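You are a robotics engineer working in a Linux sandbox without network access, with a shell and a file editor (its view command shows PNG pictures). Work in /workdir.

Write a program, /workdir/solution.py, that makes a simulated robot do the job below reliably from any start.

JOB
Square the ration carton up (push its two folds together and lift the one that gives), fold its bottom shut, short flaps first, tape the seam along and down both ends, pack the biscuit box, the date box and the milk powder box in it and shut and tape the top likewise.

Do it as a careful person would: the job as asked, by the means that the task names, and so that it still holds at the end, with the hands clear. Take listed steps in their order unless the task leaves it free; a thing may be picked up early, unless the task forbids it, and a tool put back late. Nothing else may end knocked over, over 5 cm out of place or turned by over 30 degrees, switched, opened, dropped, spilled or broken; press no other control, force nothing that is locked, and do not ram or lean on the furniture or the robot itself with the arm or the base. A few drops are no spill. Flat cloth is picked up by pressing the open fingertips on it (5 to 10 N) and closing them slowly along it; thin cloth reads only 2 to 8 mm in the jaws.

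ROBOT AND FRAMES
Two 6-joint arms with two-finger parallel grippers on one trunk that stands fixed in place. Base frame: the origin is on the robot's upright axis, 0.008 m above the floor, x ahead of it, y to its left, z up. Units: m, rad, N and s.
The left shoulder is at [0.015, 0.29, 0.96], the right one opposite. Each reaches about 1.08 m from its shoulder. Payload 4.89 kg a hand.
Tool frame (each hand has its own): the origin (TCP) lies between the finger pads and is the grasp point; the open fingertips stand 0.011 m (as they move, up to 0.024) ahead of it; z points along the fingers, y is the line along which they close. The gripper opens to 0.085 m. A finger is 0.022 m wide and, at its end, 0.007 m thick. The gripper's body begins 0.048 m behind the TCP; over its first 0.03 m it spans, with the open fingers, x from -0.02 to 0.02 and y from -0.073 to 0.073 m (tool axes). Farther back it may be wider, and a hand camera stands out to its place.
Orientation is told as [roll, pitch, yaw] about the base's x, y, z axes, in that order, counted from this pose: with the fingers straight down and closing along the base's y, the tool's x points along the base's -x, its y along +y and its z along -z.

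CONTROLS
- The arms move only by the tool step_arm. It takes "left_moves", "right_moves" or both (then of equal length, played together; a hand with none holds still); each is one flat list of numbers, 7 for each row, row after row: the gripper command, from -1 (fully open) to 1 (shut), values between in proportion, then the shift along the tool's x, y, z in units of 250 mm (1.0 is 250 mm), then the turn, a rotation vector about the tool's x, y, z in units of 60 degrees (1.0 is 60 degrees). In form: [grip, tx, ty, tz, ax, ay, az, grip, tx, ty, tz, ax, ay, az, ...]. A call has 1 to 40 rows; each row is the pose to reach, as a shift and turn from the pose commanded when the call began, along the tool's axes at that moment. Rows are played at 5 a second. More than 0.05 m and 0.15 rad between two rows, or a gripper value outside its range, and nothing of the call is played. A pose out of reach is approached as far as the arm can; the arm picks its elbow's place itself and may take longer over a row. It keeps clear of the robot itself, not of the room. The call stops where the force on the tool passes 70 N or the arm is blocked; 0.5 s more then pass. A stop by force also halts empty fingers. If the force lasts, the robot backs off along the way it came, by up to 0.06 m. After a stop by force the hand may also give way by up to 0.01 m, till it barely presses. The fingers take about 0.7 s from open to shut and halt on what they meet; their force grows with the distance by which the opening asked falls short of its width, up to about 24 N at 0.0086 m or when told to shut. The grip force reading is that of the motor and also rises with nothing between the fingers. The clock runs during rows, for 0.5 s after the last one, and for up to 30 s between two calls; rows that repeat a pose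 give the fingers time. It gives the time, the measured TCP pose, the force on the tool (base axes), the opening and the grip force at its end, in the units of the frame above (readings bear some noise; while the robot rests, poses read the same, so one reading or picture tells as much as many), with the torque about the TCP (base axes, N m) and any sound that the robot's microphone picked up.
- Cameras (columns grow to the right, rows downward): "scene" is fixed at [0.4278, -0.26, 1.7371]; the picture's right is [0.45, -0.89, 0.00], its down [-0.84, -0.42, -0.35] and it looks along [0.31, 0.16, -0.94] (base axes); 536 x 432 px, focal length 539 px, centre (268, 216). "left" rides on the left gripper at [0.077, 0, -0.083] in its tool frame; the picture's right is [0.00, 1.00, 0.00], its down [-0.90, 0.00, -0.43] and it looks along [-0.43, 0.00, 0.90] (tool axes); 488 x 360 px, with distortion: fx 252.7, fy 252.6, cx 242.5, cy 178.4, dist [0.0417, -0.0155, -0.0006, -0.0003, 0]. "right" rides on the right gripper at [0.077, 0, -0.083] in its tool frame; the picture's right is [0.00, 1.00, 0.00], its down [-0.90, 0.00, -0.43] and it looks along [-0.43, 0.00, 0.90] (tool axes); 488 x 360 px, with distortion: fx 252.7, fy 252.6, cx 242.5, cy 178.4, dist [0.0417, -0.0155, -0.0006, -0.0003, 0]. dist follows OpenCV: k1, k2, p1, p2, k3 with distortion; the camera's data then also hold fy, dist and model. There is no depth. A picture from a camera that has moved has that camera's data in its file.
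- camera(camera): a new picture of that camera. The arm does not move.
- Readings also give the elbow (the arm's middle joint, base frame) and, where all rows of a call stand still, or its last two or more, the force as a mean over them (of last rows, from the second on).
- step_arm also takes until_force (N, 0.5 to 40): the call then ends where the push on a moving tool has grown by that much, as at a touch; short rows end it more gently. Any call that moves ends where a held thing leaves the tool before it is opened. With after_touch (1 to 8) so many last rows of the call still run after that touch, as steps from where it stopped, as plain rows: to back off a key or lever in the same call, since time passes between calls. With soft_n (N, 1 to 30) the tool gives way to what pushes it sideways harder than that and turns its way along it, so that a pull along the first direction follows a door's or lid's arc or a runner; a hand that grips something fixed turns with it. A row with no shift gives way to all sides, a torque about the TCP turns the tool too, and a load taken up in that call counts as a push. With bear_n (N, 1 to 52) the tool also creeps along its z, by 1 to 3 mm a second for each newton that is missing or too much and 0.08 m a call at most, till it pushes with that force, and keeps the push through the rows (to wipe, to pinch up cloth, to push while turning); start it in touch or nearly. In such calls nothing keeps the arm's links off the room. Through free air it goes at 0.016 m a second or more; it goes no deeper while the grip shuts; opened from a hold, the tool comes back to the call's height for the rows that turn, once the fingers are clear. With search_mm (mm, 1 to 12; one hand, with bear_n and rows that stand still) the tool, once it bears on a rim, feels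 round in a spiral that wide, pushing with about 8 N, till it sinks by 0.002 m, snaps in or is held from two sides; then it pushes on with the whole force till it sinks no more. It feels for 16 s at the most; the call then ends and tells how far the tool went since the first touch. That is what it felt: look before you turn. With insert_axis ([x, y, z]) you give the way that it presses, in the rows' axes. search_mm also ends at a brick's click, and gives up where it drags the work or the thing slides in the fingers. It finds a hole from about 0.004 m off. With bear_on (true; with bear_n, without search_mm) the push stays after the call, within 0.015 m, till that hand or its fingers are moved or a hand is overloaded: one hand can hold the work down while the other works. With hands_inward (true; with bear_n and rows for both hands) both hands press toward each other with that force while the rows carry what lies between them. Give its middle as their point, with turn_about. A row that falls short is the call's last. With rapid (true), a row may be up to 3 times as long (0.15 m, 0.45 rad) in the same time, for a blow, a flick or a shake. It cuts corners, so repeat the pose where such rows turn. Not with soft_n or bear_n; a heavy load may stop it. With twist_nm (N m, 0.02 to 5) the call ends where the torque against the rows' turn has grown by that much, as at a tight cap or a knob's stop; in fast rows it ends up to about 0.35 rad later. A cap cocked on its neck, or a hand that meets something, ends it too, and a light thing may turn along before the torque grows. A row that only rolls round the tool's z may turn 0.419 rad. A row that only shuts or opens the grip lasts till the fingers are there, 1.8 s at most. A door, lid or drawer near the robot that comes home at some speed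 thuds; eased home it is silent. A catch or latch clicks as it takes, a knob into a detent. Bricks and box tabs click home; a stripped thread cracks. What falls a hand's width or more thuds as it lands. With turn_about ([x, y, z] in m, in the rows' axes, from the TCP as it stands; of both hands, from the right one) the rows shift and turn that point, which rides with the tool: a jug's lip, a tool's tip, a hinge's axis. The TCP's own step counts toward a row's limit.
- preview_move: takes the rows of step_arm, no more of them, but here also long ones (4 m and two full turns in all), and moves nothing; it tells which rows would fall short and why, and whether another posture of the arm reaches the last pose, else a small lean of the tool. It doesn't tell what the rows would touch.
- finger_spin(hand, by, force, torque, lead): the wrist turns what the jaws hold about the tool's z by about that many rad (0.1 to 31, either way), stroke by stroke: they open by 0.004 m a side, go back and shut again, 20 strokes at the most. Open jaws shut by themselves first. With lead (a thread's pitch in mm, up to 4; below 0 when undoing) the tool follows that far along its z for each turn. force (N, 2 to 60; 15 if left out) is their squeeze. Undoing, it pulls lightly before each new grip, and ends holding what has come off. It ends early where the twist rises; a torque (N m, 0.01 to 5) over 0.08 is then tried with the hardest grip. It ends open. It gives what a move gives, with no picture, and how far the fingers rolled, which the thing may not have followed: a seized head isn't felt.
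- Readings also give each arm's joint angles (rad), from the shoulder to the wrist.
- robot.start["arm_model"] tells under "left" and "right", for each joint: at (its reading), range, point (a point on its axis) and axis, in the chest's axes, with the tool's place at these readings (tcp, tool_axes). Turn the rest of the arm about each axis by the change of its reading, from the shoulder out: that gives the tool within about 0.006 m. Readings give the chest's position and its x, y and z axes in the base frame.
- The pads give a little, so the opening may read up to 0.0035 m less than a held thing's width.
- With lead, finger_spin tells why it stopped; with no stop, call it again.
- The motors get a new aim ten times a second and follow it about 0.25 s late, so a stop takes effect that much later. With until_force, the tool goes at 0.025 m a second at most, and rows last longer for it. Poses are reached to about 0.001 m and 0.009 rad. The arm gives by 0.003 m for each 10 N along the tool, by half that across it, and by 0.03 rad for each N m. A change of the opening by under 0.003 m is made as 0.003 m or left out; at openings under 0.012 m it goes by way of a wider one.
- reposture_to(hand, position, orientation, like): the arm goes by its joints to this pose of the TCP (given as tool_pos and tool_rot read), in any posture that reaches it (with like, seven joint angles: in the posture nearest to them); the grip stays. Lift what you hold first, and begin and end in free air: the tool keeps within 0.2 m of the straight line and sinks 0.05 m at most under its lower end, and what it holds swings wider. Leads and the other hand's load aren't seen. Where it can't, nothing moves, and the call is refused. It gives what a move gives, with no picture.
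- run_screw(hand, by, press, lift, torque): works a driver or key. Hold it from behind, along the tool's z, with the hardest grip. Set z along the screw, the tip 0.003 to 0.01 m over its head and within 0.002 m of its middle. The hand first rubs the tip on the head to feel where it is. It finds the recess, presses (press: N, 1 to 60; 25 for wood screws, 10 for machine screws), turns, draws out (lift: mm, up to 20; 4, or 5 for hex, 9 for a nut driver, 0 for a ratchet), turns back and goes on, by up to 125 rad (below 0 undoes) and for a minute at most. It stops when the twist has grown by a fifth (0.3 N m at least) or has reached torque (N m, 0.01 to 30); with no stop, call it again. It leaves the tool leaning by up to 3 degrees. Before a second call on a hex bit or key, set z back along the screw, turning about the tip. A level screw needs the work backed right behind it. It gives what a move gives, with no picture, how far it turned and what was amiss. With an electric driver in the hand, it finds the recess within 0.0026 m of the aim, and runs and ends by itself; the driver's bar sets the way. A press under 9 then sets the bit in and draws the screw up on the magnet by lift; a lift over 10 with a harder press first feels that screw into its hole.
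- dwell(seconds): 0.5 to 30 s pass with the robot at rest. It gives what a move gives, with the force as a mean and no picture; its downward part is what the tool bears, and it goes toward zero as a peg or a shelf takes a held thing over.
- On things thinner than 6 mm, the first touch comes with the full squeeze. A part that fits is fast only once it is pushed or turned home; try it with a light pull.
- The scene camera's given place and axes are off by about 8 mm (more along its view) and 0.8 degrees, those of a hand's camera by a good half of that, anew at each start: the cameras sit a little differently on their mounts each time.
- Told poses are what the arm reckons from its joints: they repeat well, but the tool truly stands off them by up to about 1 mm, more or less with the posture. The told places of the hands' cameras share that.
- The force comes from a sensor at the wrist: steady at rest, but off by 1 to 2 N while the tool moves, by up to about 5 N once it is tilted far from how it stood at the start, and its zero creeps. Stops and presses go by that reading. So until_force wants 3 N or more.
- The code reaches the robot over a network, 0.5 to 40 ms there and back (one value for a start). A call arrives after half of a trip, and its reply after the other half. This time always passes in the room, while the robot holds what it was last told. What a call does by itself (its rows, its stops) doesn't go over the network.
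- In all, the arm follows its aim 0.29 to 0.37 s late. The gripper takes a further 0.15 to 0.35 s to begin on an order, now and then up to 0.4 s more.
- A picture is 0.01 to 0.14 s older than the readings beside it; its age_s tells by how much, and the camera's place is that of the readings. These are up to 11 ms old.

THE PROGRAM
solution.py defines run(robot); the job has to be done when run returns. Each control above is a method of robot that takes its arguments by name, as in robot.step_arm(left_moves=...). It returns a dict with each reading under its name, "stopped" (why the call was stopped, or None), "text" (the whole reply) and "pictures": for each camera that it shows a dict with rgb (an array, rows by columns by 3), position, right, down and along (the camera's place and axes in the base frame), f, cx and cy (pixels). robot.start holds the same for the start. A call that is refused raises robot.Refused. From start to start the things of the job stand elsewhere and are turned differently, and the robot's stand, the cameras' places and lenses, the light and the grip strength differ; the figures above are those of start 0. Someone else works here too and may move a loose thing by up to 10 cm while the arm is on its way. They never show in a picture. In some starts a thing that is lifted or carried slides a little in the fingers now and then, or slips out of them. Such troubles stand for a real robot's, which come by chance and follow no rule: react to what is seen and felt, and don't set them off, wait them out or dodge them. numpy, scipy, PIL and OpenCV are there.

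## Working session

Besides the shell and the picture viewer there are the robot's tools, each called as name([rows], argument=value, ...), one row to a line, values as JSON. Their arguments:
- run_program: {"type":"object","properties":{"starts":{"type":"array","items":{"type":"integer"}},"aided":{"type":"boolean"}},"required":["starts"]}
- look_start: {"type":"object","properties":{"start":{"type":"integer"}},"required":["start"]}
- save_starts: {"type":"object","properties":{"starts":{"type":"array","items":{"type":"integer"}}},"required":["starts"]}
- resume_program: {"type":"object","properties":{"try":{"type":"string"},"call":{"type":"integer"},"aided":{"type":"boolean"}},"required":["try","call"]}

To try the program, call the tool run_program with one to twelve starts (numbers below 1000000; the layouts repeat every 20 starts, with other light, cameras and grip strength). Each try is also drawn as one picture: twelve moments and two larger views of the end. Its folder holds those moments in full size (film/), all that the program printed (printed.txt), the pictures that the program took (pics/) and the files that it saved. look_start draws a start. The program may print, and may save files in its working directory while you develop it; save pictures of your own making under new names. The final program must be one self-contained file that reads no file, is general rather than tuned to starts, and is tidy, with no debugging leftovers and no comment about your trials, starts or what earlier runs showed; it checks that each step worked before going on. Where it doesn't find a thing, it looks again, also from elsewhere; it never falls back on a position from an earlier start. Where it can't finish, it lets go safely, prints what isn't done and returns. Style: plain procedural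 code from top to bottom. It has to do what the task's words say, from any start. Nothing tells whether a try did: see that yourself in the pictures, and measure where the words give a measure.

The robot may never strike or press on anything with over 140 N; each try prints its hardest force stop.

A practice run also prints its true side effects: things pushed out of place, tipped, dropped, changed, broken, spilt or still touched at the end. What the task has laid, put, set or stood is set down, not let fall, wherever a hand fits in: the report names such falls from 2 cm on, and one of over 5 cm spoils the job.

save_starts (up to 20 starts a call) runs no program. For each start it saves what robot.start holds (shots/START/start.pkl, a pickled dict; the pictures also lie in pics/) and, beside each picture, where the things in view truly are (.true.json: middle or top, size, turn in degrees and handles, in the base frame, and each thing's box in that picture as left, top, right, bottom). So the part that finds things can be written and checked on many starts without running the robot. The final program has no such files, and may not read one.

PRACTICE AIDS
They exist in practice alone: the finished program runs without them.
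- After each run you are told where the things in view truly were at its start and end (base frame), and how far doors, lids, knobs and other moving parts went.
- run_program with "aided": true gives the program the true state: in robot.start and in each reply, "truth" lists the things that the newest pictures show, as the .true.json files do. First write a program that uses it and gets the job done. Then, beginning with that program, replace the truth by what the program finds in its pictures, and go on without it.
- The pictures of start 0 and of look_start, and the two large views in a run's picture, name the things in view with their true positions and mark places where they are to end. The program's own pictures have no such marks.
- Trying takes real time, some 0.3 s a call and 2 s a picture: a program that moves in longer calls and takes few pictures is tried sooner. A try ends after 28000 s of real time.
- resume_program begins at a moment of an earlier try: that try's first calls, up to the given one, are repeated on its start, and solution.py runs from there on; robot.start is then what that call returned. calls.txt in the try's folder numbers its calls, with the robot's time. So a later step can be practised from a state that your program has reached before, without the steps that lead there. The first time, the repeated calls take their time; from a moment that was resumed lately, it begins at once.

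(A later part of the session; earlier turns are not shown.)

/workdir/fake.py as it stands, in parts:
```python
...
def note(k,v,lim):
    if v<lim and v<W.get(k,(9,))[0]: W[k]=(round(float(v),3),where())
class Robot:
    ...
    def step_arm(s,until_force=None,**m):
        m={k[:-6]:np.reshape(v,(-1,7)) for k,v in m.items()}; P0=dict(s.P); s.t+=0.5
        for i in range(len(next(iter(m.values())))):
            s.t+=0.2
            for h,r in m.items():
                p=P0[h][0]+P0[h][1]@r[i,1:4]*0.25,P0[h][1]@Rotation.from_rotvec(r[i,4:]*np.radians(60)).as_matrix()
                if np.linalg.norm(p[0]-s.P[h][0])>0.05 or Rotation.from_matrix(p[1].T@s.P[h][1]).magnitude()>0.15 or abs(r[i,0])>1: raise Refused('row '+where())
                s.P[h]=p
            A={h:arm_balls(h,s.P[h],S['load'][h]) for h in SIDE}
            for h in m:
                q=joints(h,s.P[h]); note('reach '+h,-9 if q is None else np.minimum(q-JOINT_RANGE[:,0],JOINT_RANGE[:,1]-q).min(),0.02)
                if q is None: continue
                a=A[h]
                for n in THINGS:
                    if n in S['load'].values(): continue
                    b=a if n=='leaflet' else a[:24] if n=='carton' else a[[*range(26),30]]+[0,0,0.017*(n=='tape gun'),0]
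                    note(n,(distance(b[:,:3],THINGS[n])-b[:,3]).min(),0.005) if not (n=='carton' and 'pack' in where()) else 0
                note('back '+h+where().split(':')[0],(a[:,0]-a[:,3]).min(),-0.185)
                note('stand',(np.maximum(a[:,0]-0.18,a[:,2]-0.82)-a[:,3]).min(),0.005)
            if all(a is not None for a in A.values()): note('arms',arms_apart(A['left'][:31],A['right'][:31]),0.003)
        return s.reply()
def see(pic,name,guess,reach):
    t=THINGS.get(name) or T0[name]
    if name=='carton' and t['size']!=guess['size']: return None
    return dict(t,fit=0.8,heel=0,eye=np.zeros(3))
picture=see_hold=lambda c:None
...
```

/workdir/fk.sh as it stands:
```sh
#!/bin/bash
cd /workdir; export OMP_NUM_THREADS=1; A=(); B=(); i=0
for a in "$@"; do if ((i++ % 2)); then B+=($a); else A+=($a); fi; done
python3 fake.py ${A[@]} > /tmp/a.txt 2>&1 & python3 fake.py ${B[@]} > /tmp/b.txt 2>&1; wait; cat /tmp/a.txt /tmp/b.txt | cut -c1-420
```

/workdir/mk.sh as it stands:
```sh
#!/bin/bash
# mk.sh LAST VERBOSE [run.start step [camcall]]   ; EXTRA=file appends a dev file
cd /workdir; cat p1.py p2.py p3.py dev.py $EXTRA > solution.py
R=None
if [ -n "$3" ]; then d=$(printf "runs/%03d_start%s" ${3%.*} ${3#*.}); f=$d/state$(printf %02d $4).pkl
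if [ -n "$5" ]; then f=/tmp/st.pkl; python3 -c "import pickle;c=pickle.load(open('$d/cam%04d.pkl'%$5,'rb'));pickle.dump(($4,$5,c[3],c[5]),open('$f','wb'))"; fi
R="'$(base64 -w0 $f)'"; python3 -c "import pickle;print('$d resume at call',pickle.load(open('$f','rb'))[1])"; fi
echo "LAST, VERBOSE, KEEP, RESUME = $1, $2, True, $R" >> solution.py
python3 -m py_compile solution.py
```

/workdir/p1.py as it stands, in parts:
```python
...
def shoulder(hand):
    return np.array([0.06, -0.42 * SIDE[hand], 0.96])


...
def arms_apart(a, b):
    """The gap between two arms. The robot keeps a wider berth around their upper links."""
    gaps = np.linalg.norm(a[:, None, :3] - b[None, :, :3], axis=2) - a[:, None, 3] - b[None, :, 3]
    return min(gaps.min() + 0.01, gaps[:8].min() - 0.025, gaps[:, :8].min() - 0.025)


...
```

```bash
cd /workdir && python3 - <<'E'
s=open('fake.py').read()
s=s.replace("                note('stand',","                note('pillar '+h,np.linalg.norm(np.maximum(a[16,:3]-shoulder(h),[-1,-1,0]))-0.157,0.004); note('self '+h,arms_apart(a[:8],a[21:31])-0.017,0.004)\n                note('stand',")
s=s.replace("eye=np.zeros(3))","eye=np.random.rand(3))")
open('fake.py','w').write(s)
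E
ls v/things*; time ./fk.sh 13 4 15 16 11 3 5 12
```

```text
v/things0.pkl
v/things1.pkl
v/things10.pkl
v/things11.pkl
v/things12.pkl
v/things13.pkl
v/things14.pkl
v/things15.pkl
v/things16.pkl
v/things17.pkl
v/things18.pkl
v/things19.pkl
v/things2.pkl
v/things3.pkl
v/things4.pkl
v/things5.pkl
v/things6.pkl
v/things7.pkl
v/things8.pkl
v/things9.pkl
13 {s: [0.47 0.06] -102 m0.019, c: [ 0.45 -0.01] 140 m0.008, parks: 3, gun: [(0, 48, 0)@0.00, (0, 48, 0)@0.00]} t=1124 cpu=45 
      back leftdo_job (-0.219, 'do_job:1680/shut_flaps:1535') 
      self right (0.003, 'do_job:1686/tip_carton:1485/tip_over:1456/go:413')
15 {s: [ 0.52 -0.18] -88 m0.024, c: [0.49 0.01] 150 m0.022, parks: 3, gun: [(0, 48, 0)@0.00, (0, 48, 0)@0.00]} t=1076 cpu=15 
      back leftdo_job (-0.192, 'do_job:1680/shut_flaps:1535')
11 {s: [ 0.71 -0.2 ] -93 m0.020, c: [ 0.68 -0.11] 170 m0.014, parks: 2, gun: [(0, 48, -8)@0.00, (0, 48, -8)@0.00]} t=1097 cpu=40
5 {s: [ 0.51 -0.14] -86 m0.026, c: [0.51 0.03] 150 m0.025, parks: 3, gun: [(0, 40, 4)@0.00, (0, 40, 4)@0.00]} t=1114 cpu=20 
      back leftdo_job (-0.193, 'do_job:1680/shut_flaps:1535') 
      leaflet (0.003, 'do_job:1686/tip_carton:1485/tip_over:1464/carry:1330')
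4 {s: [ 0.51 -0.13] -85 m0.024, c: [0.49 0.01] 148 m0.025, parks: 3, gun: [(0, 48, 8)@0.00, (0, 48, 8)@0.00]} t=1098 cpu=32 
      back leftdo_job (-0.196, 'do_job:1680/shut_flaps:1535')
16 {s: [ 0.52 -0.23] -94 m0.028, c: [0.51 0.03] 150 m0.026, parks: 2, gun: [(0, 48, 0)@0.00, (0, 48, 0)@0.00]} t=1098 cpu=24 
      back leftdo_job (-0.193, 'do_job:1680/shut_flaps:1535')
3 {s: [ 0.54 -0.2 ] -92 m0.028, c: [0.51 0.03] 160 m0.026, parks: 2, gun: [(0, 48, 0)@0.00, (0, 48, 0)@0.00]} t=1061 cpu=16
12 {s: [ 0.55 -0.16] -86 m0.028, c: [0.51 0.03] 160 m0.025, parks: 3, gun: [(0, 48, 0)@0.00, (0, 48, 0)@0.00]} t=1096 cpu=17
real	2m0.029s
user	3m27.043s
sys	0m0.250s
```

```bash
cd /workdir && cat p1.py p2.py p3.py | sed -n 1533,1537p && ./mk.sh 99 1 && cat dev.py && for i in 1 2 3; do cp p$i.py p$i.bak7; done
```

```text
    play({'right': [flap_pose(carton, 'far', angle) for angle in angles],
          'left': [flap_pose(carton, 'near', np.interp(angle, [0, 30, 65], [0, 35, 95])) for angle in angles]})
    nudge({'left': 0.11 * UP + 0.05 * carton['axis']})

    S['opening']['left'] = 0.045


# ======================= development wrapper
import pickle, base64, traceback, time, json, builtins
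np.set_printoptions(precision=3, suppress=True, linewidth=200)
LOG = open('log.txt', 'w'); D = {'n': 0, 'T': {}}
def log(*a):
    builtins.print('%4d' % D['n'], *a, file=LOG); LOG.flush()
class Proxy:
    def __init__(self, r): self.r = r; self.start = r.start; self.Refused = r.Refused
    def __getattr__(self, k):
        def f(**a):
            D['n'] += 1; r = getattr(self.r, k)(**a)
            if k == 'camera':
                D['new'] = {t['name'].replace('ration carton ', ''): t for t in r.get('truth', [])}; D['T'].update(D['new'])
                pickle.dump((r['pictures'][a['camera']], a['camera'], D['new'], {k: v for k, v in S.items() if k not in ('robot', 'reply')}, {k: v for k, v in S['reply'].items() if k != 'pictures'}, dict(THINGS)), open('cam%04d.pkl' % D['n'], 'wb')) if KEEP else None
            elif r.get('stopped') and 'as much as' not in r['stopped']: log('STOP', r['stopped'][:110])
            elif 'out of reach' in r['text']: log('REACH', [l for l in r['text'].split('\n') if 'reach' in l])
            if 'heard' in r['text']: log('  ', [l for l in r['text'].split('\n') if 'heard' in l], r['right_wrist_force']) if VERBOSE or 'rip' not in r['text'].split('heard')[1][:6] else None
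            return r
        return f
def flaps():
    return ' '.join('%s=%.0f' % (''.join(w[0] for w in n.split()), t['now']) for n, t in sorted(D.get('new', {}).items()) if 'now' in t and abs(t['now']) >= 1.5)
def true_of(name, size):
    T = D.get('new', {})
    if name != 'carton':
        t = T.get('red tape gun' if name == 'tape gun' else name)
        return t and (np.array(t['centre']), t['yaw'])
    t = T.get('ration carton')
    if t and size == FLAT: return np.array(t['centre']) + 0.087 * heading(t['yaw']), t['yaw']
    if t and size == TUBE: return np.array(t['centre']), t['yaw']
    if 'left wall' in T and 'right wall' in T and size != ON_END:
        a, b = np.array(T['left wall']['centre']), np.array(T['right wall']['centre'])
        return (a + b) / 2, angle_from(heading(0), level(b - a))
_see = see
def see(pic, name, guess, reach):
    f = _see(pic, name, guess, reach); t = f and true_of(name, f['size']); e = ''
    if t: e = 'ERR %s mm %.1f deg' % (np.round(1000 * (f['at'] - t[0]) @ block_axes(f))[:2], (angle_from(heading(t[1]), f['axis']) + 90) % 180 - 90)
    log('see', name, f and '%s heel%s %.0f h%.3f fit %.2f'.replace('heel', 'heel' if 'heel' in f else '') % (f['at'][:2], f.get('heel', ''), angle_from(heading(0), f['axis']), f['size'][2], f['fit']), e, flaps() if name == 'carton' else 'tilt %s' % D.get('new', {}).get('red tape gun' if name == 'tape gun' else name, {}).get('tilt'))
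    return f
_see_walls = see_walls
def see_walls(*a):
    f, w = _see_walls(*a); t = true_of('carton', TUBE)
    log('walls', f['at'][:2], '%.1f wall %.1f' % (angle_from(heading(0), f['axis']), w), t and 'ERR %s mm %.1f deg' % (np.round(1000 * (f['at'] - t[0]) @ block_axes(f))[:2], angle_from(heading(t[1]), f['axis'])), flaps()); return f, w
_see_hold = see_hold
def see_hold(*a):
    h = _see_hold(*a); t = D.get('new', {}).get('red tape gun'); e = ''
    if t:
        v = (np.array(t['centre']) - measured('right')[0]) @ measured('right')[1]; m = GUN_MIDDLE * [1, 1, 0] - GUN_GRIP[0]
        e = 'TRUE %.1f %.4f' % (np.degrees(np.arctan2(v[2], abs(v[0])) + np.arctan2(m[2], m[0])), m[0] - np.hypot(v[0], v[2])), v, t.get('tilt'), t.get('yaw')
    log('hold', h and (h[0], float(h[1])), *e); return h
_pick_gun = pick_gun
def pick_gun(g, grasp):
    log('pick gun', grasp, 'heel', g['heel']); _pick_gun(g, grasp)
_press = press
def press(ways, force, *a):
    p = {h: S[h][0] for h in ways}; n = D['n']; _press(ways, force, *a)
    if VERBOSE: log('press', '+'.join(ways), '%.1f/%d' % (push(ways), force), 'went %.1f' % np.mean([1000 * (S[h][0] - p[h]) @ ways[h] for h in ways]), 'calls', D['n'] - n, *[measured(h)[0] for h in ways])
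_grip = grip
def grip(o):
    _grip(o)
    if VERBOSE: log('grip', o, [(S['reply'][h + '_grip_width'], S['reply'][h + '_gripper_force']) for h in o])
_find_site = find_site
def find_site(*a):
    f = _find_site(*a); log('site', f['at'][:2], '%.0f' % angle_from(heading(0), f['axis']), 'off %.3f margin %.3f' % (offset(f, a[0]), min(site_gaps(f, a[1])))); return f
def print(*a):
    import sys, builtins
    e = sys.exc_info()[1]
    log('PRINT', *a, [(f.name, f.lineno) for f in traceback.extract_tb(e.__traceback__)][1:] if e else '', [S['reply'][h + '_wrist_force'] for h in SIDE] if e else ''); builtins.print(*a)
    if e: S['robot'].camera(camera='scene')
def ends():
    go_home('left'); c = THINGS['carton']; S['opening']['right'] = 0.085
    for sg in (-1, 1):
        for d, tilt, yaw, h in itertools.product((0.27, 0.22, 0.19), (0, 15, -15), (0, 30, -30, 60, -60, 90), (0.16, 0.24)):
            y = turn(UP, yaw) @ leftward(-sg * c['axis'])
            p = placed(c['at'] + sg * d * c['axis'] + (c['size'][2] + h) * UP, frame(lean(leftward(y), tilt), y), CAMERA_ON_TOOL)
            if room('right', p, *surroundings('right')) > 0.03:
                go('right', p); pic = picture('right')
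                P = c['at'] + sg * 0.124 * c['axis'] + (c['size'][2] + np.arange(0.02, -0.09, -0.001))[:, None, None] * UP + np.arange(-0.06, 0.06, 0.001)[None, :, None] * leftward(c['axis'])
                D.setdefault('ends', []).append(sample(pic, pic['rgb'], P)); break
        if sg < 0:
            go('right', viewpoint('right', c)); pic = picture('right')
            D.setdefault('ends', []).append(sample(pic, pic['rgb'], plane(c['at'] + c['size'][2] * UP, c['axis'], 0.14, 0.001)[85:195]))
    cv2.imwrite('tape.png', np.hstack([255 * (e / np.percentile(e, 80) * 0.7).clip(0, 1) for e in D['ends']])[..., ::-1].astype(np.uint8))
_attempt = attempt
def attempt(hands, step, *a):
    if step is park_box: return _attempt(hands, step, *a)
    if 'i' not in D:
        S['robot'] = Proxy(S['robot']); D['i'] = -1; D['first'] = 0
        if RESUME:
            D['first'], D['n'], s, t = pickle.loads(base64.b64decode(RESUME)); S.update(s, heard=S['heard']); S.setdefault('hold', gun_hold(48)); S.setdefault('hold error', np.zeros(2)); THINGS.update(t); THINGS['tape gun'].setdefault('heel', 0); S.setdefault('gun place', THINGS['tape gun']); S['gun grasp'] = ((0,) + tuple(S.get('gun grasp', (48, 0))))[-3:]
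    i = D['i'] = D['i'] + 1
    if i < D['first'] or i > LAST + 1: return
    pickle.dump((i, D['n'], {k: v for k, v in S.items() if k not in ('robot', 'reply')}, dict(THINGS)), open('state%02d.pkl' % i, 'wb'))
    if i > LAST: return
    log('=== step', i, step.__name__, 't=%.0f' % S['reply']['time_s'])
    _attempt(hands, step, *a)
    if i == 2: log('table %.4f' % S['table'], [t['foot_top_z'][0] for n, t in D['T'].items() if n == 'date box'], {h: np.round(m * 1000, 1) for h, m in S['mount'].items()})
    if step is put_gun_back: ends()
_lay_tape = lay_tape
def lay_tape(*a):
    n = D['n']; _lay_tape(*a); log('taped', a[2:], a[1], S['gun grasp'], 'hold %.0f %.3f' % (np.degrees(np.arcsin(S['hold'][1][0, 2])), S['hold'][0][0] - GUN_GRIP[0][0]), 'calls', D['n'] - n)
_run = run
def run(robot):
    _run(robot)
    if not BACK: return
    for h in SIDE: go(h, (np.array([0.42, -0.6 * SIDE[h], 1.15]), frame(lean(heading(180), 100), heading(90))))
    cv2.imwrite('back.png', np.hstack([picture(h)['rgb'][..., ::-1] for h in ('right', 'left')]))
BACK = False
_sic = see_in_carton
def see_in_carton(pic, name, c):
    f = _sic(pic, name, c); log('inside', name, f and ((f['at'] - c['at']) @ block_axes(c), round(angle_from(leftward(c['axis']), f['axis'])), round(float(f['fit']), 2))); return f
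_plan_drag = plan_drag
def plan_drag(*a):
    t = time.time(); p = _plan_drag(*a); log('DRAG', a[:2], p and (p[0][0], p[0][1][:, 2], p[1]), 'cpu %.0f' % (time.time() - t)); return p
_see_table = see_table
def see_table(p):
    t = _see_table(p); c = (t['at'] - [0.6, -0.15, 0]) @ block_axes(t); L, W, _ = t['size']
    log('TABLE %4.0f L%.2f R%.2f F%.2f B%.2f len %.2f' % (angle_from(heading(0), t['axis']), L / 2 - c[0], L / 2 + c[0], W / 2 - c[1], W / 2 + c[1], L), [round(float(x['trust']), 1) for x in THINGS.values()], 'cam', p[0]['position']); return t
```

run_program(starts=[93,113,133,124,135,136,125,123,132,131,122,129])

```text
start 93: the program ran to its end; ended at 1971 s after 868 calls; force stops 0; side effects: none; picture: runs/085_start93/film.png
truly, at the start (base frame, m): ration carton middle [0.42, -0.162, 0.749], turned -102.0 degrees; biscuit box middle [0.428, 0.172, 0.765], turned -135.0 degrees; ration carton inside top [0.376, -0.152, 0.835], turned -102.0 degrees; date box middle [0.458, 0.03, 0.763], turned 146.0 degrees; milk powder box middle [0.609, 0.2, 0.767], turned 28.0 degrees; leaflet middle [0.72, -0.188, 0.88], turned -85.0 degrees; ration carton back top flap middle [0.476, -0.348, 0.758], turned to 0.0 degrees (shut 90.0, open 0.0); ration carton left top flap middle [0.515, -0.146, 0.756], turned to 0.0 degrees (shut 90.0, open 0.0); ration carton left wall middle [0.427, -0.127, 0.756], turned to 2.0 degrees (shut 90.0, open 0.0); ration carton front top flap middle [0.512, -0.182, 0.749], turned to 0.0 degrees (shut 90.0, open 0.0); ration carton back wall middle [0.384, -0.328, 0.758], turned to 178.0 degrees (shut 90.0, open 0.0); ration carton left bottom flap middle [0.34, -0.109, 0.756], turned to 0.0 degrees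 (shut 90.0, open 0.0); red tape gun middle [0.41, -0.661, 0.776], turned 21.0 degrees; ration carton front bottom flap middle [0.328, -0.142, 0.749], turned to 0.0 degrees (shut 90.0, open 0.0)
truly, at the end (base frame, m): ration carton middle [0.394, -0.081, 0.799], turned 140.0 degrees; biscuit box middle [0.499, -0.078, 0.772], turned -127.0 degrees; ration carton inside top [0.449, -0.014, 0.755], turned 140.0 degrees; date box middle [0.38, 0.027, 0.77], turned 47.0 degrees; milk powder box middle [0.441, -0.023, 0.77], turned -128.0 degrees; red tape gun middle [0.413, -0.662, 0.776], turned 22.0 degrees
truly, parts that move: ration carton back top flap turns from 90 (shut) to 0 (open) degrees: 0 at the start, 0 to 90.3 on the way, 90.2 at the end; ration carton left top flap turns from 90 (shut) to 0 (open) degrees: 0 at the start, -0.6 to 92.3 on the way, 90 at the end; ration carton left wall turns from 90 (shut) to 0 (open) degrees: 2 at the start, 2 to 126.6 on the way, 89.7 at the end; ration carton front top flap turns from 90 (shut) to 0 (open) degrees: 0 at the start, -1.8 to 90.3 on the way, 90.1 at the end; ration carton back wall turns from 90 (shut) to 0 (open) degrees: 178 at the start, 47.6 to 178 on the way, 90.3 at the end; ration carton left bottom flap turns from 90 (shut) to 0 (open) degrees: 0 at the start, -0.1 to 92.4 on the way, 89.7 at the end; ration carton front bottom flap turns from 90 (shut) to 0 (open) degrees: 0 at the start, -0.5 to 90.3 on the way, 90 at the end; ration carton back bottom flap turns from 90 (shut) to 0 (open) degrees: 0 at the start, -0.5 to 90.3 on the way, 90 at the end
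Trying again, since the tape gun slipped out of the fingers
The carton is packed and taped.

start 113: the program ran to its end; ended at 1874 s after 813 calls; force stops 0; side effects: none; picture: runs/085_start113/film.png
truly, at the start (base frame, m): ration carton middle [0.42, -0.162, 0.74], turned -102.0 degrees; biscuit box middle [0.428, 0.173, 0.756], turned -135.0 degrees; ration carton inside top [0.377, -0.152, 0.827], turned -102.0 degrees; date box middle [0.458, 0.03, 0.754], turned 146.0 degrees; milk powder box middle [0.609, 0.201, 0.758], turned 28.0 degrees; ration carton back top flap middle [0.476, -0.347, 0.75], turned to 0.0 degrees (shut 90.0, open 0.0); ration carton right top flap middle [0.465, -0.381, 0.743], turned to -0.0 degrees (shut 90.0, open 0.0); leaflet middle [0.72, -0.188, 0.871], turned -85.0 degrees; ration carton back wall middle [0.384, -0.328, 0.75], turned to 178.0 degrees (shut 90.0, open 0.0); ration carton front top flap middle [0.512, -0.181, 0.74], turned to 0.0 degrees (shut 90.0, open 0.0); ration carton right wall middle [0.377, -0.362, 0.743], turned to 2.0 degrees (shut 90.0, open 0.0); ration carton left top flap middle [0.515, -0.146, 0.747], turned to 0.0 degrees (shut 90.0, open 0.0); ration carton left wall middle [0.427, -0.127, 0.747], turned to 2.0 degrees (shut 90.0, open 0.0); ration carton back bottom flap middle [0.293, -0.308, 0.75], turned to 0.0 degrees (shut 90.0, open 0.0); ration carton right bottom flap middle [0.289, -0.343, 0.743], turned to -0.0 degrees (shut 90.0, open 0.0); ration carton front bottom flap middle [0.328, -0.142, 0.74], turned to 0.0 degrees (shut 90.0, open 0.0)
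truly, at the end (base frame, m): ration carton middle [0.393, -0.079, 0.791], turned 141.0 degrees; biscuit box middle [0.505, -0.063, 0.763], turned 69.0 degrees; ration carton inside top [0.447, -0.011, 0.746], turned 141.0 degrees; date box middle [0.381, 0.032, 0.761], turned 44.0 degrees; milk powder box middle [0.441, -0.02, 0.762], turned -129.0 degrees; red tape gun middle [0.408, -0.661, 0.767], turned 22.0 degrees
truly, parts that move: ration carton back top flap turns from 90 (shut) to 0 (open) degrees: 0 at the start, 0 to 90.3 on the way, 90.2 at the end; ration carton right top flap turns from 90 (shut) to 0 (open) degrees: -0 at the start, -0.2 to 92.3 on the way, 90 at the end; ration carton back wall turns from 90 (shut) to 0 (open) degrees: 178 at the start, 47.2 to 178 on the way, 89.6 at the end; ration carton front top flap turns from 90 (shut) to 0 (open) degrees: 0 at the start, -2.1 to 90.3 on the way, 90.2 at the end; ration carton right wall turns from 90 (shut) to 0 (open) degrees: 2 at the start, 2 to 132.8 on the way, 90.3 at the end; ration carton left top flap turns from 90 (shut) to 0 (open) degrees: 0 at the start, 0 to 92.2 on the way, 90 at the end; ration carton left wall turns from 90 (shut) to 0 (open) degrees: 2 at the start, 2 to 128.5 on the way, 90.3 at the end; ration carton back bottom flap turns from 90 (shut) to 0 (open) degrees: 0 at the start, 0 to 90.3 on the way, 90 at the end
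Trying again, since the date box slipped out of the fingers
The carton is packed and taped.

start 133: the program ran to its end; ended at 1690 s after 726 calls; force stops 0; side effects: none; picture: runs/085_start133/film.png
truly, at the start (base frame, m): ration carton middle [0.42, -0.162, 0.742], turned -102.0 degrees; biscuit box middle [0.428, 0.172, 0.758], turned -135.0 degrees; ration carton inside top [0.376, -0.152, 0.829], turned -102.0 degrees; date box middle [0.458, 0.03, 0.756], turned 146.0 degrees; milk powder box middle [0.609, 0.2, 0.76], turned 28.0 degrees; leaflet middle [0.72, -0.188, 0.873], turned -85.0 degrees; ration carton back top flap middle [0.476, -0.348, 0.752], turned to 0.0 degrees (shut 90.0, open 0.0); ration carton front top flap middle [0.512, -0.182, 0.742], turned to 0.0 degrees (shut 90.0, open 0.0); ration carton back wall middle [0.384, -0.328, 0.752], turned to 178.0 degrees (shut 90.0, open 0.0); ration carton left top flap middle [0.515, -0.146, 0.749], turned to 0.0 degrees (shut 90.0, open 0.0); ration carton left wall middle [0.427, -0.127, 0.749], turned to 2.0 degrees (shut 90.0, open 0.0)
truly, at the end (base frame, m): ration carton middle [0.398, -0.077, 0.793], turned 141.0 degrees; biscuit box middle [0.504, -0.071, 0.766], turned -127.0 degrees; ration carton inside top [0.453, -0.01, 0.748], turned 141.0 degrees; date box middle [0.385, 0.034, 0.764], turned 47.0 degrees; milk powder box middle [0.446, -0.016, 0.764], turned -129.0 degrees; red tape gun middle [0.41, -0.663, 0.769], turned 22.0 degrees
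truly, parts that move: ration carton back top flap turns from 90 (shut) to 0 (open) degrees: 0 at the start, 0 to 90.3 on the way, 90.2 at the end; ration carton front top flap turns from 90 (shut) to 0 (open) degrees: 0 at the start, -1 to 90.3 on the way, 90.2 at the end; ration carton back wall turns from 90 (shut) to 0 (open) degrees: 178 at the start, 49.9 to 178 on the way, 90.9 at the end; ration carton left top flap turns from 90 (shut) to 0 (open) degrees: 0 at the start, 0 to 92.1 on the way, 90 at the end; ration carton left wall turns from 90 (shut) to 0 (open) degrees: 2 at the start, 2 to 130.1 on the way, 89.1 at the end; ration carton back bottom flap turns from 90 (shut) to 0 (open) degrees: 0 at the start, -0.6 to 90.3 on the way, 90 at the end; ration carton left bottom flap turns from 90 (shut) to 0 (open) degrees: 0 at the start, 0 to 93 on the way, 89.7 at the end; ration carton front bottom flap turns from 90 (shut) to 0 (open) degrees: 0 at the start, 0 to 90.3 on the way, 90 at the end
The carton is packed and taped.

start 124: the program ran to its end; ended at 1732 s after 756 calls; force stops 0; side effects: none; picture: runs/085_start124/film.png
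truly, at the start (base frame, m): biscuit box middle [0.472, 0.186, 0.767], turned 33.0 degrees; ration carton inside top [0.299, -0.043, 0.838], turned -84.0 degrees; date box middle [0.519, 0.054, 0.765], turned -174.0 degrees; milk powder box middle [0.625, 0.173, 0.769], turned -28.0 degrees; ration carton back top flap middle [0.454, -0.199, 0.761], turned to 0.0 degrees (shut 90.0, open 0.0); leaflet middle [0.779, -0.187, 0.882], turned -86.0 degrees; ration carton back wall middle [0.36, -0.208, 0.761], turned to 178.0 degrees (shut 90.0, open 0.0); ration carton left top flap middle [0.43, 0.005, 0.758], turned to 0.0 degrees (shut 90.0, open 0.0); ration carton front top flap middle [0.437, -0.03, 0.751], turned to 0.0 degrees (shut 90.0, open 0.0); ration carton back bottom flap middle [0.267, -0.217, 0.761], turned to 0.0 degrees (shut 90.0, open 0.0); ration carton left wall middle [0.34, -0.004, 0.758], turned to 2.0 degrees (shut 90.0, open 0.0); red tape gun middle [0.472, -0.533, 0.778], turned 16.0 degrees
truly, at the end (base frame, m): ration carton middle [0.445, -0.063, 0.802], turned 146.0 degrees; biscuit box middle [0.554, -0.039, 0.774], turned -116.0 degrees; ration carton inside top [0.494, 0.009, 0.757], turned 146.0 degrees; date box middle [0.427, 0.052, 0.772], turned 45.0 degrees; milk powder box middle [0.486, 0.003, 0.773], turned -124.0 degrees; red tape gun middle [0.472, -0.563, 0.778], turned 16.0 degrees
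truly, parts that move: ration carton back top flap turns from 90 (shut) to 0 (open) degrees: 0 at the start, 0 to 90.3 on the way, 90.2 at the end; ration carton back wall turns from 90 (shut) to 0 (open) degrees: 178 at the start, 50 to 178 on the way, 91 at the end; ration carton left top flap turns from 90 (shut) to 0 (open) degrees: 0 at the start, -0.1 to 92.4 on the way, 90 at the end; ration carton front top flap turns from 90 (shut) to 0 (open) degrees: 0 at the start, -1.4 to 90.3 on the way, 90.2 at the end; ration carton back bottom flap turns from 90 (shut) to 0 (open) degrees: 0 at the start, 0 to 90.3 on the way, 90 at the end; ration carton left wall turns from 90 (shut) to 0 (open) degrees: 2 at the start, 2 to 130 on the way, 89 at the end; ration carton left bottom flap turns from 90 (shut) to 0 (open) degrees: 0 at the start, -0.2 to 93 on the way, 89.7 at the end; ration carton front bottom flap turns from 90 (shut) to 0 (open) degrees: 0 at the start, -0.3 to 90.3 on the way, 90 at the end
Trying again, since the fingers met something on their way
The carton is packed and taped.

start 135: the program ran to its end; ended at 1586 s after 722 calls; force stops 0; side effects: none; picture: runs/085_start135/film.png
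truly, at the start (base frame, m): ration carton middle [0.506, -0.181, 0.735], turned -88.0 degrees; biscuit box middle [0.526, 0.068, 0.751], turned 23.0 degrees; ration carton inside top [0.461, -0.182, 0.821], turned -88.0 degrees; date box middle [0.464, 0.219, 0.749], turned -50.0 degrees; milk powder box middle [0.666, 0.105, 0.753], turned 178.0 degrees; ration carton back top flap middle [0.605, -0.347, 0.744], turned to 0.0 degrees (shut 90.0, open 0.0); ration carton back wall middle [0.512, -0.351, 0.744], turned to 178.0 degrees (shut 90.0, open 0.0); ration carton back bottom flap middle [0.418, -0.354, 0.744], turned to 0.0 degrees (shut 90.0, open 0.0); red tape gun middle [0.685, -0.51, 0.762], turned 16.0 degrees; ration carton front top flap middle [0.599, -0.177, 0.735], turned to 0.0 degrees (shut 90.0, open 0.0); ration carton left top flap middle [0.594, -0.142, 0.741], turned to 0.0 degrees (shut 90.0, open 0.0); ration carton left wall middle [0.504, -0.146, 0.741], turned to 2.0 degrees (shut 90.0, open 0.0); ration carton front bottom flap middle [0.412, -0.184, 0.735], turned to 0.0 degrees (shut 90.0, open 0.0); leaflet middle [0.82, -0.158, 0.865], turned -76.0 degrees; ration carton left bottom flap middle [0.414, -0.149, 0.741], turned to 0.0 degrees (shut 90.0, open 0.0)
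truly, at the end (base frame, m): ration carton middle [0.446, -0.054, 0.785], turned 152.0 degrees; biscuit box middle [0.554, -0.023, 0.758], turned -113.0 degrees; ration carton inside top [0.487, 0.023, 0.741], turned 152.0 degrees; date box middle [0.417, 0.055, 0.756], turned -125.0 degrees; milk powder box middle [0.485, 0.015, 0.756], turned 62.0 degrees
truly, parts that move: ration carton back top flap turns from 90 (shut) to 0 (open) degrees: 0 at the start, 0 to 90.3 on the way, 90.2 at the end; ration carton back wall turns from 90 (shut) to 0 (open) degrees: 178 at the start, 49.3 to 178 on the way, 89.9 at the end; ration carton back bottom flap turns from 90 (shut) to 0 (open) degrees: 0 at the start, 0 to 90.3 on the way, 90 at the end; ration carton front top flap turns from 90 (shut) to 0 (open) degrees: 0 at the start, -1.2 to 90.3 on the way, 90.2 at the end; ration carton left top flap turns from 90 (shut) to 0 (open) degrees: 0 at the start, 0 to 92.3 on the way, 90 at the end; ration carton left wall turns from 90 (shut) to 0 (open) degrees: 2 at the start, 2 to 130.7 on the way, 90.1 at the end; ration carton front bottom flap turns from 90 (shut) to 0 (open) degrees: 0 at the start, -0.4 to 90.3 on the way, 90 at the end; ration carton left bottom flap turns from 90 (shut) to 0 (open) degrees: 0 at the start, -0.3 to 92.5 on the way, 89.7 at the end
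The carton is packed and taped.

start 136: the program ran to its end; ended at 1899 s after 844 calls; force stops 0; side effects: none; picture: runs/085_start136/film.png
truly, at the start (base frame, m): ration carton middle [0.419, -0.167, 0.742], turned -85.0 degrees; biscuit box middle [0.298, 0.154, 0.758], turned -78.0 degrees; ration carton inside top [0.375, -0.171, 0.829], turned -85.0 degrees; date box middle [0.413, 0.021, 0.756], turned 152.0 degrees; milk powder box middle [0.532, 0.141, 0.76], turned -12.0 degrees; ration carton back top flap middle [0.529, -0.327, 0.752], turned to 0.0 degrees (shut 90.0, open 0.0); ration carton back wall middle [0.435, -0.336, 0.752], turned to 178.0 degrees (shut 90.0, open 0.0); red tape gun middle [0.49, -0.603, 0.769], turned 15.0 degrees; ration carton back bottom flap middle [0.342, -0.345, 0.752], turned to 0.0 degrees (shut 90.0, open 0.0); leaflet middle [0.819, -0.214, 0.873], turned -85.0 degrees; ration carton front top flap middle [0.512, -0.158, 0.742], turned to 0.0 degrees (shut 90.0, open 0.0); ration carton left top flap middle [0.505, -0.124, 0.749], turned to 0.0 degrees (shut 90.0, open 0.0); ration carton left wall middle [0.416, -0.132, 0.749], turned to 2.0 degrees (shut 90.0, open 0.0); ration carton front bottom flap middle [0.326, -0.176, 0.742], turned to 0.0 degrees (shut 90.0, open 0.0)
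truly, at the end (base frame, m): ration carton middle [0.463, -0.038, 0.793], turned 147.0 degrees; biscuit box middle [0.57, -0.013, 0.766], turned -115.0 degrees; ration carton inside top [0.51, 0.034, 0.748], turned 147.0 degrees; date box middle [0.437, 0.073, 0.764], turned 52.0 degrees; milk powder box middle [0.503, 0.029, 0.764], turned -123.0 degrees; red tape gun middle [0.488, -0.6, 0.769], turned 20.0 degrees
truly, parts that move: ration carton back top flap turns from 90 (shut) to 0 (open) degrees: 0 at the start, -0.1 to 90.3 on the way, 90.3 at the end; ration carton back wall turns from 90 (shut) to 0 (open) degrees: 178 at the start, 47.3 to 178 on the way, 91.4 at the end; ration carton back bottom flap turns from 90 (shut) to 0 (open) degrees: 0 at the start, 0 to 90.3 on the way, 90 at the end; ration carton front top flap turns from 90 (shut) to 0 (open) degrees: 0 at the start, -1.6 to 90.3 on the way, 90.2 at the end; ration carton left top flap turns from 90 (shut) to 0 (open) degrees: 0 at the start, 0 to 91.4 on the way, 90 at the end; ration carton left wall turns from 90 (shut) to 0 (open) degrees: 2 at the start, 2 to 132.7 on the way, 88.6 at the end; ration carton front bottom flap turns from 90 (shut) to 0 (open) degrees: 0 at the start, -0.2 to 90.3 on the way, 90 at the end; ration carton left bottom flap turns from 90 (shut) to 0 (open) degrees: 0 at the start, -0.5 to 92 on the way, 89.7 at the end
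Trying again, since the date box seems to have been moved
Trying again, since the tape gun slipped out of the fingers
The carton is packed and taped.

start 125: the program ran to its end; ended at 1737 s after 776 calls; force stops 0; side effects: none; picture: runs/085_start125/film.png
truly, at the start (base frame, m): ration carton middle [0.48, -0.117, 0.744], turned -88.0 degrees; biscuit box middle [0.435, 0.238, 0.76], turned -172.0 degrees; ration carton inside top [0.435, -0.119, 0.831], turned -88.0 degrees; date box middle [0.376, 0.088, 0.758], turned 76.0 degrees; milk powder box middle [0.591, 0.187, 0.762], turned 45.0 degrees; ration carton back wall middle [0.487, -0.287, 0.754], turned to 178.0 degrees (shut 90.0, open 0.0); ration carton back top flap middle [0.581, -0.283, 0.754], turned to 0.0 degrees (shut 90.0, open 0.0); ration carton back bottom flap middle [0.393, -0.291, 0.754], turned to 0.0 degrees (shut 90.0, open 0.0); ration carton front top flap middle [0.573, -0.113, 0.744], turned to 0.0 degrees (shut 90.0, open 0.0); ration carton left wall middle [0.478, -0.082, 0.751], turned to 2.0 degrees (shut 90.0, open 0.0); ration carton left top flap middle [0.568, -0.079, 0.751], turned to 0.0 degrees (shut 90.0, open 0.0); ration carton front bottom flap middle [0.386, -0.121, 0.744], turned to 0.0 degrees (shut 90.0, open 0.0); ration carton left bottom flap middle [0.388, -0.086, 0.751], turned to 0.0 degrees (shut 90.0, open 0.0); leaflet middle [0.812, -0.056, 0.875], turned -85.0 degrees; red tape gun middle [0.548, -0.479, 0.771], turned 16.0 degrees
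truly, at the end (base frame, m): ration carton middle [0.471, -0.092, 0.795], turned 169.0 degrees; biscuit box middle [0.524, -0.02, 0.768], turned 80.0 degrees; date box middle [0.447, -0.005, 0.765], turned -102.0 degrees; milk powder box middle [0.48, -0.013, 0.802], turned -102.0 degrees
truly, parts that move: ration carton back wall turns from 90 (shut) to 0 (open) degrees: 178 at the start, 47.2 to 178 on the way, 89.5 at the end; ration carton back top flap turns from 90 (shut) to 0 (open) degrees: 0 at the start, 0 to 90.3 on the way, 90.2 at the end; ration carton back bottom flap turns from 90 (shut) to 0 (open) degrees: 0 at the start, 0 to 90.3 on the way, 90 at the end; ration carton front top flap turns from 90 (shut) to 0 (open) degrees: 0 at the start, -0.3 to 90.3 on the way, 90.1 at the end; ration carton left wall turns from 90 (shut) to 0 (open) degrees: 2 at the start, 2 to 132.8 on the way, 90.5 at the end; ration carton left top flap turns from 90 (shut) to 0 (open) degrees: 0 at the start, 0 to 91.9 on the way, 90 at the end; ration carton front bottom flap turns from 90 (shut) to 0 (open) degrees: 0 at the start, 0 to 90.3 on the way, 90 at the end; ration carton left bottom flap turns from 90 (shut) to 0 (open) degrees: 0 at the start, -0.5 to 91.9 on the way, 89.7 at the end
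Trying again, since the fingers missed the date box
The carton is packed and taped.

start 123: the program ran to its end; ended at 2008 s after 882 calls; force stops 0; side effects: none; picture: runs/085_start123/film.png
truly, at the start (base frame, m): ration carton middle [0.533, -0.178, 0.743], turned -82.0 degrees; biscuit box middle [0.33, 0.141, 0.759], turned 74.0 degrees; ration carton inside top [0.488, -0.184, 0.83], turned -82.0 degrees; date box middle [0.465, 0.098, 0.757], turned 60.0 degrees; milk powder box middle [0.633, 0.176, 0.761], turned -163.0 degrees; ration carton back wall middle [0.558, -0.346, 0.753], turned to 178.0 degrees (shut 90.0, open 0.0); ration carton back bottom flap middle [0.465, -0.36, 0.753], turned to 0.0 degrees (shut 90.0, open 0.0); ration carton front bottom flap middle [0.44, -0.192, 0.743], turned to 0.0 degrees (shut 90.0, open 0.0); ration carton left bottom flap middle [0.438, -0.156, 0.75], turned to 0.0 degrees (shut 90.0, open 0.0); ration carton left wall middle [0.527, -0.143, 0.75], turned to 2.0 degrees (shut 90.0, open 0.0); ration carton back top flap middle [0.65, -0.332, 0.753], turned to 0.0 degrees (shut 90.0, open 0.0); ration carton front top flap middle [0.625, -0.164, 0.743], turned to 0.0 degrees (shut 90.0, open 0.0); ration carton left top flap middle [0.616, -0.13, 0.75], turned to 0.0 degrees (shut 90.0, open 0.0); leaflet middle [0.853, -0.134, 0.874], turned -77.0 degrees; red tape gun middle [0.635, -0.539, 0.77], turned 13.0 degrees
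truly, at the end (base frame, m): ration carton middle [0.479, -0.049, 0.794], turned 160.0 degrees; biscuit box middle [0.58, 0.003, 0.766], turned 82.0 degrees; ration carton inside top [0.509, 0.032, 0.749], turned 160.0 degrees; date box middle [0.43, 0.051, 0.764], turned -116.0 degrees; milk powder box middle [0.504, 0.023, 0.765], turned 70.0 degrees
truly, parts that move: ration carton back wall turns from 90 (shut) to 0 (open) degrees: 178 at the start, 46.8 to 178 on the way, 90.8 at the end; ration carton back bottom flap turns from 90 (shut) to 0 (open) degrees: 0 at the start, 0 to 90.3 on the way, 90 at the end; ration carton front bottom flap turns from 90 (shut) to 0 (open) degrees: 0 at the start, 0 to 90.3 on the way, 90 at the end; ration carton left bottom flap turns from 90 (shut) to 0 (open) degrees: 0 at the start, -1.1 to 93.1 on the way, 89.7 at the end; ration carton left wall turns from 90 (shut) to 0 (open) degrees: 2 at the start, 2 to 133.2 on the way, 89.2 at the end; ration carton back top flap turns from 90 (shut) to 0 (open) degrees: 0 at the start, 0 to 90.3 on the way, 90.2 at the end; ration carton front top flap turns from 90 (shut) to 0 (open) degrees: 0 at the start, -1.7 to 90.3 on the way, 90.2 at the end; ration carton left top flap turns from 90 (shut) to 0 (open) degrees: 0 at the start, -0.5 to 91.3 on the way, 90 at the end
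Trying again, since the tape gun slipped out of the fingers
Trying again, since a pose was out of reach
Trying again, since the biscuit box lay out of reach
Trying again, since the tape gun slipped out of the fingers
Trying again, since the tape gun slipped out of the fingers
The carton is packed and taped.

start 132: the program ran to its end; ended at 1742 s after 771 calls; force stops 0; side effects: none; picture: runs/085_start132/film.png
truly, at the start (base frame, m): ration carton middle [0.534, -0.144, 0.737], turned -76.0 degrees; biscuit box middle [0.344, 0.083, 0.754], turned -77.0 degrees; ration carton inside top [0.491, -0.154, 0.824], turned -76.0 degrees; date box middle [0.46, 0.134, 0.752], turned 62.0 degrees; milk powder box middle [0.627, 0.077, 0.756], turned -85.0 degrees; ration carton back wall middle [0.574, -0.309, 0.747], turned to 178.0 degrees (shut 90.0, open 0.0); ration carton back bottom flap middle [0.483, -0.331, 0.747], turned to 0.0 degrees (shut 90.0, open 0.0); ration carton back top flap middle [0.665, -0.287, 0.747], turned to 0.0 degrees (shut 90.0, open 0.0); ration carton front bottom flap middle [0.443, -0.166, 0.737], turned to 0.0 degrees (shut 90.0, open 0.0); ration carton front top flap middle [0.625, -0.122, 0.737], turned to 0.0 degrees (shut 90.0, open 0.0); ration carton left wall middle [0.526, -0.11, 0.744], turned to 2.0 degrees (shut 90.0, open 0.0); ration carton left bottom flap middle [0.438, -0.131, 0.744], turned to 0.0 degrees (shut 90.0, open 0.0); ration carton left top flap middle [0.613, -0.088, 0.744], turned to 0.0 degrees (shut 90.0, open 0.0); leaflet middle [0.847, -0.153, 0.868], turned -73.0 degrees; red tape gun middle [0.594, -0.681, 0.765], turned 23.0 degrees
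truly, at the end (base frame, m): ration carton middle [0.479, -0.086, 0.788], turned 159.0 degrees; biscuit box middle [0.581, -0.041, 0.761], turned -107.0 degrees; ration carton inside top [0.511, -0.005, 0.743], turned 159.0 degrees; date box middle [0.435, 0.018, 0.759], turned -120.0 degrees; milk powder box middle [0.508, -0.012, 0.759], turned -110.0 degrees
truly, parts that move: ration carton back wall turns from 90 (shut) to 0 (open) degrees: 178 at the start, 49.8 to 178 on the way, 89.7 at the end; ration carton back bottom flap turns from 90 (shut) to 0 (open) degrees: 0 at the start, 0 to 90.3 on the way, 90 at the end; ration carton back top flap turns from 90 (shut) to 0 (open) degrees: 0 at the start, 0 to 90.3 on the way, 90.2 at the end; ration carton front bottom flap turns from 90 (shut) to 0 (open) degrees: 0 at the start, -0.1 to 90.3 on the way, 90 at the end; ration carton front top flap turns from 90 (shut) to 0 (open) degrees: 0 at the start, -1.1 to 90.3 on the way, 90.2 at the end; ration carton left wall turns from 90 (shut) to 0 (open) degrees: 2 at the start, 2 to 130.2 on the way, 90.3 at the end; ration carton left bottom flap turns from 90 (shut) to 0 (open) degrees: 0 at the start, 0 to 92.6 on the way, 89.7 at the end; ration carton left top flap turns from 90 (shut) to 0 (open) degrees: 0 at the start, 0 to 91.7 on the way, 89.9 at the end
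Trying again, since the tape gun slipped out of the fingers
Trying again, since the tape gun slipped out of the fingers
The carton is packed and taped.

start 131: the program ran to its end; ended at 1767 s after 731 calls; force stops 0; side effects: none; picture: runs/085_start131/film.png
truly, at the start (base frame, m): ration carton middle [0.752, -0.181, 0.751], turned -118.0 degrees; biscuit box middle [0.819, 0.042, 0.767], turned -12.0 degrees; ration carton inside top [0.713, -0.16, 0.838], turned -118.0 degrees; date box middle [0.824, 0.218, 0.765], turned 150.0 degrees; milk powder box middle [0.936, -0.039, 0.769], turned 27.0 degrees; ration carton back bottom flap middle [0.589, -0.286, 0.761], turned to 0.0 degrees (shut 90.0, open 0.0); ration carton back wall middle [0.671, -0.331, 0.761], turned to 178.0 degrees (shut 90.0, open 0.0); red tape gun middle [0.532, -0.514, 0.778], turned -35.0 degrees; ration carton back top flap middle [0.754, -0.375, 0.761], turned to 0.0 degrees (shut 90.0, open 0.0); ration carton left bottom flap middle [0.69, -0.107, 0.758], turned to 0.0 degrees (shut 90.0, open 0.0); ration carton front bottom flap middle [0.67, -0.136, 0.751], turned to 0.0 degrees (shut 90.0, open 0.0); ration carton left wall middle [0.769, -0.15, 0.758], turned to 2.0 degrees (shut 90.0, open 0.0)
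truly, at the end (base frame, m): ration carton middle [0.65, -0.197, 0.802], turned 169.0 degrees; biscuit box middle [0.742, -0.133, 0.775], turned -93.0 degrees; ration carton inside top [0.667, -0.112, 0.757], turned 169.0 degrees; date box middle [0.587, -0.104, 0.773], turned 74.0 degrees; milk powder box middle [0.664, -0.118, 0.773], turned -102.0 degrees
truly, parts that move: ration carton back bottom flap turns from 90 (shut) to 0 (open) degrees: 0 at the start, 0 to 90.3 on the way, 90 at the end; ration carton back wall turns from 90 (shut) to 0 (open) degrees: 178 at the start, 48.6 to 178 on the way, 91.7 at the end; ration carton back top flap turns from 90 (shut) to 0 (open) degrees: 0 at the start, 0 to 90.3 on the way, 90.2 at the end; ration carton left bottom flap turns from 90 (shut) to 0 (open) degrees: 0 at the start, 0 to 92.5 on the way, 89.7 at the end; ration carton front bottom flap turns from 90 (shut) to 0 (open) degrees: 0 at the start, -0.3 to 90.3 on the way, 90 at the end; ration carton left wall turns from 90 (shut) to 0 (open) degrees: 2 at the start, 2 to 131.4 on the way, 88.3 at the end; ration carton right wall turns from 90 (shut) to 0 (open) degrees: 2 at the start, 2 to 131.4 on the way, 88.3 at the end; ration carton right bottom flap turns from 90 (shut) to 0 (open) degrees: -0 at the start, -5.7 to 92.7 on the way, 89.7 at the end
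Trying again, since the biscuit box seems to have been moved
The carton is packed and taped.

start 122: the program ran to its end; ended at 1846 s after 789 calls; force stops 0; side effects: none; picture: runs/085_start122/film.png
truly, at the start (base frame, m): ration carton middle [0.658, -0.136, 0.733], turned -69.0 degrees; biscuit box middle [0.456, 0.019, 0.749], turned 163.0 degrees; ration carton inside top [0.617, -0.153, 0.819], turned -69.0 degrees; date box middle [0.533, 0.101, 0.747], turned -44.0 degrees; milk powder box middle [0.654, 0.161, 0.751], turned 170.0 degrees; ration carton back bottom flap middle [0.632, -0.329, 0.743], turned to 0.0 degrees (shut 90.0, open 0.0); ration carton back wall middle [0.72, -0.295, 0.743], turned to 178.0 degrees (shut 90.0, open 0.0); ration carton front bottom flap middle [0.571, -0.171, 0.733], turned to 0.0 degrees (shut 90.0, open 0.0); ration carton left bottom flap middle [0.562, -0.136, 0.74], turned to 0.0 degrees (shut 90.0, open 0.0); ration carton left wall middle [0.645, -0.104, 0.74], turned to 2.0 degrees (shut 90.0, open 0.0); ration carton back top flap middle [0.807, -0.261, 0.743], turned to 0.0 degrees (shut 90.0, open 0.0); ration carton front top flap middle [0.745, -0.102, 0.733], turned to 0.0 degrees (shut 90.0, open 0.0); ration carton left top flap middle [0.729, -0.071, 0.74], turned to 0.0 degrees (shut 90.0, open 0.0); leaflet middle [0.984, 0.044, 0.864], turned -62.0 degrees; red tape gun middle [0.924, -0.401, 0.76], turned 30.0 degrees
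truly, at the end (base frame, m): ration carton middle [0.523, -0.05, 0.783], turned 164.0 degrees; biscuit box middle [0.619, 0.008, 0.756], turned 82.0 degrees; ration carton inside top [0.546, 0.034, 0.739], turned 164.0 degrees; date box middle [0.466, 0.048, 0.754], turned -110.0 degrees; milk powder box middle [0.541, 0.025, 0.754], turned 75.0 degrees
truly, parts that move: ration carton back bottom flap turns from 90 (shut) to 0 (open) degrees: 0 at the start, 0 to 90.3 on the way, 90 at the end; ration carton back wall turns from 90 (shut) to 0 (open) degrees: 178 at the start, 46.7 to 178 on the way, 90 at the end; ration carton front bottom flap turns from 90 (shut) to 0 (open) degrees: 0 at the start, -0.7 to 90.3 on the way, 90 at the end; ration carton left bottom flap turns from 90 (shut) to 0 (open) degrees: 0 at the start, -0.4 to 92.7 on the way, 89.7 at the end; ration carton left wall turns from 90 (shut) to 0 (open) degrees: 2 at the start, 2 to 133.3 on the way, 90 at the end; ration carton back top flap turns from 90 (shut) to 0 (open) degrees: 0 at the start, 0 to 90.3 on the way, 90.2 at the end; ration carton front top flap turns from 90 (shut) to 0 (open) degrees: 0 at the start, -0.9 to 90.3 on the way, 90.1 at the end; ration carton left top flap turns from 90 (shut) to 0 (open) degrees: 0 at the start, 0 to 92.1 on the way, 90 at the end
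The carton is packed and taped.

start 129: the program ran to its end; ended at 1662 s after 749 calls; force stops 0; side effects: none; picture: runs/085_start129/film.png
truly, at the start (base frame, m): ration carton middle [0.619, -0.134, 0.734], turned -102.0 degrees; biscuit box middle [0.488, 0.112, 0.75], turned 99.0 degrees; ration carton inside top [0.575, -0.124, 0.82], turned -102.0 degrees; date box middle [0.608, 0.091, 0.748], turned 45.0 degrees; milk powder box middle [0.774, 0.101, 0.752], turned 170.0 degrees; ration carton back top flap middle [0.674, -0.32, 0.744], turned to 0.0 degrees (shut 90.0, open 0.0); ration carton back wall middle [0.582, -0.3, 0.744], turned to 178.0 degrees (shut 90.0, open 0.0); ration carton front top flap middle [0.71, -0.154, 0.734], turned to 0.0 degrees (shut 90.0, open 0.0); ration carton left top flap middle [0.714, -0.119, 0.741], turned to 0.0 degrees (shut 90.0, open 0.0); ration carton back bottom flap middle [0.491, -0.28, 0.744], turned to 0.0 degrees (shut 90.0, open 0.0); ration carton left wall middle [0.626, -0.1, 0.741], turned to 2.0 degrees (shut 90.0, open 0.0); ration carton front bottom flap middle [0.527, -0.114, 0.734], turned to 0.0 degrees (shut 90.0, open 0.0); ration carton left bottom flap middle [0.538, -0.08, 0.741], turned to 0.0 degrees (shut 90.0, open 0.0); leaflet middle [0.976, -0.177, 0.865], turned -86.0 degrees; red tape gun middle [0.806, -0.523, 0.761], turned 2.0 degrees
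truly, at the end (base frame, m): ration carton middle [0.535, -0.06, 0.784], turned 160.0 degrees; biscuit box middle [0.64, -0.01, 0.757], turned 82.0 degrees; ration carton inside top [0.565, 0.021, 0.74], turned 160.0 degrees; date box middle [0.49, 0.04, 0.755], turned -113.0 degrees; milk powder box middle [0.564, 0.013, 0.755], turned 70.0 degrees
truly, parts that move: ration carton back top flap turns from 90 (shut) to 0 (open) degrees: 0 at the start, 0 to 90.3 on the way, 90.2 at the end; ration carton back wall turns from 90 (shut) to 0 (open) degrees: 178 at the start, 50.5 to 178 on the way, 91.7 at the end; ration carton front top flap turns from 90 (shut) to 0 (open) degrees: 0 at the start, -1.4 to 90.3 on the way, 90.2 at the end; ration carton left top flap turns from 90 (shut) to 0 (open) degrees: 0 at the start, 0 to 92 on the way, 90 at the end; ration carton back bottom flap turns from 90 (shut) to 0 (open) degrees: 0 at the start, 0 to 90.3 on the way, 90 at the end; ration carton left wall turns from 90 (shut) to 0 (open) degrees: 2 at the start, 2 to 129.5 on the way, 88.3 at the end; ration carton front bottom flap turns from 90 (shut) to 0 (open) degrees: 0 at the start, 0 to 90.3 on the way, 90 at the end; ration carton left bottom flap turns from 90 (shut) to 0 (open) degrees: 0 at the start, -0.1 to 92.9 on the way, 89.7 at the end
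The carton is packed and taped.
```

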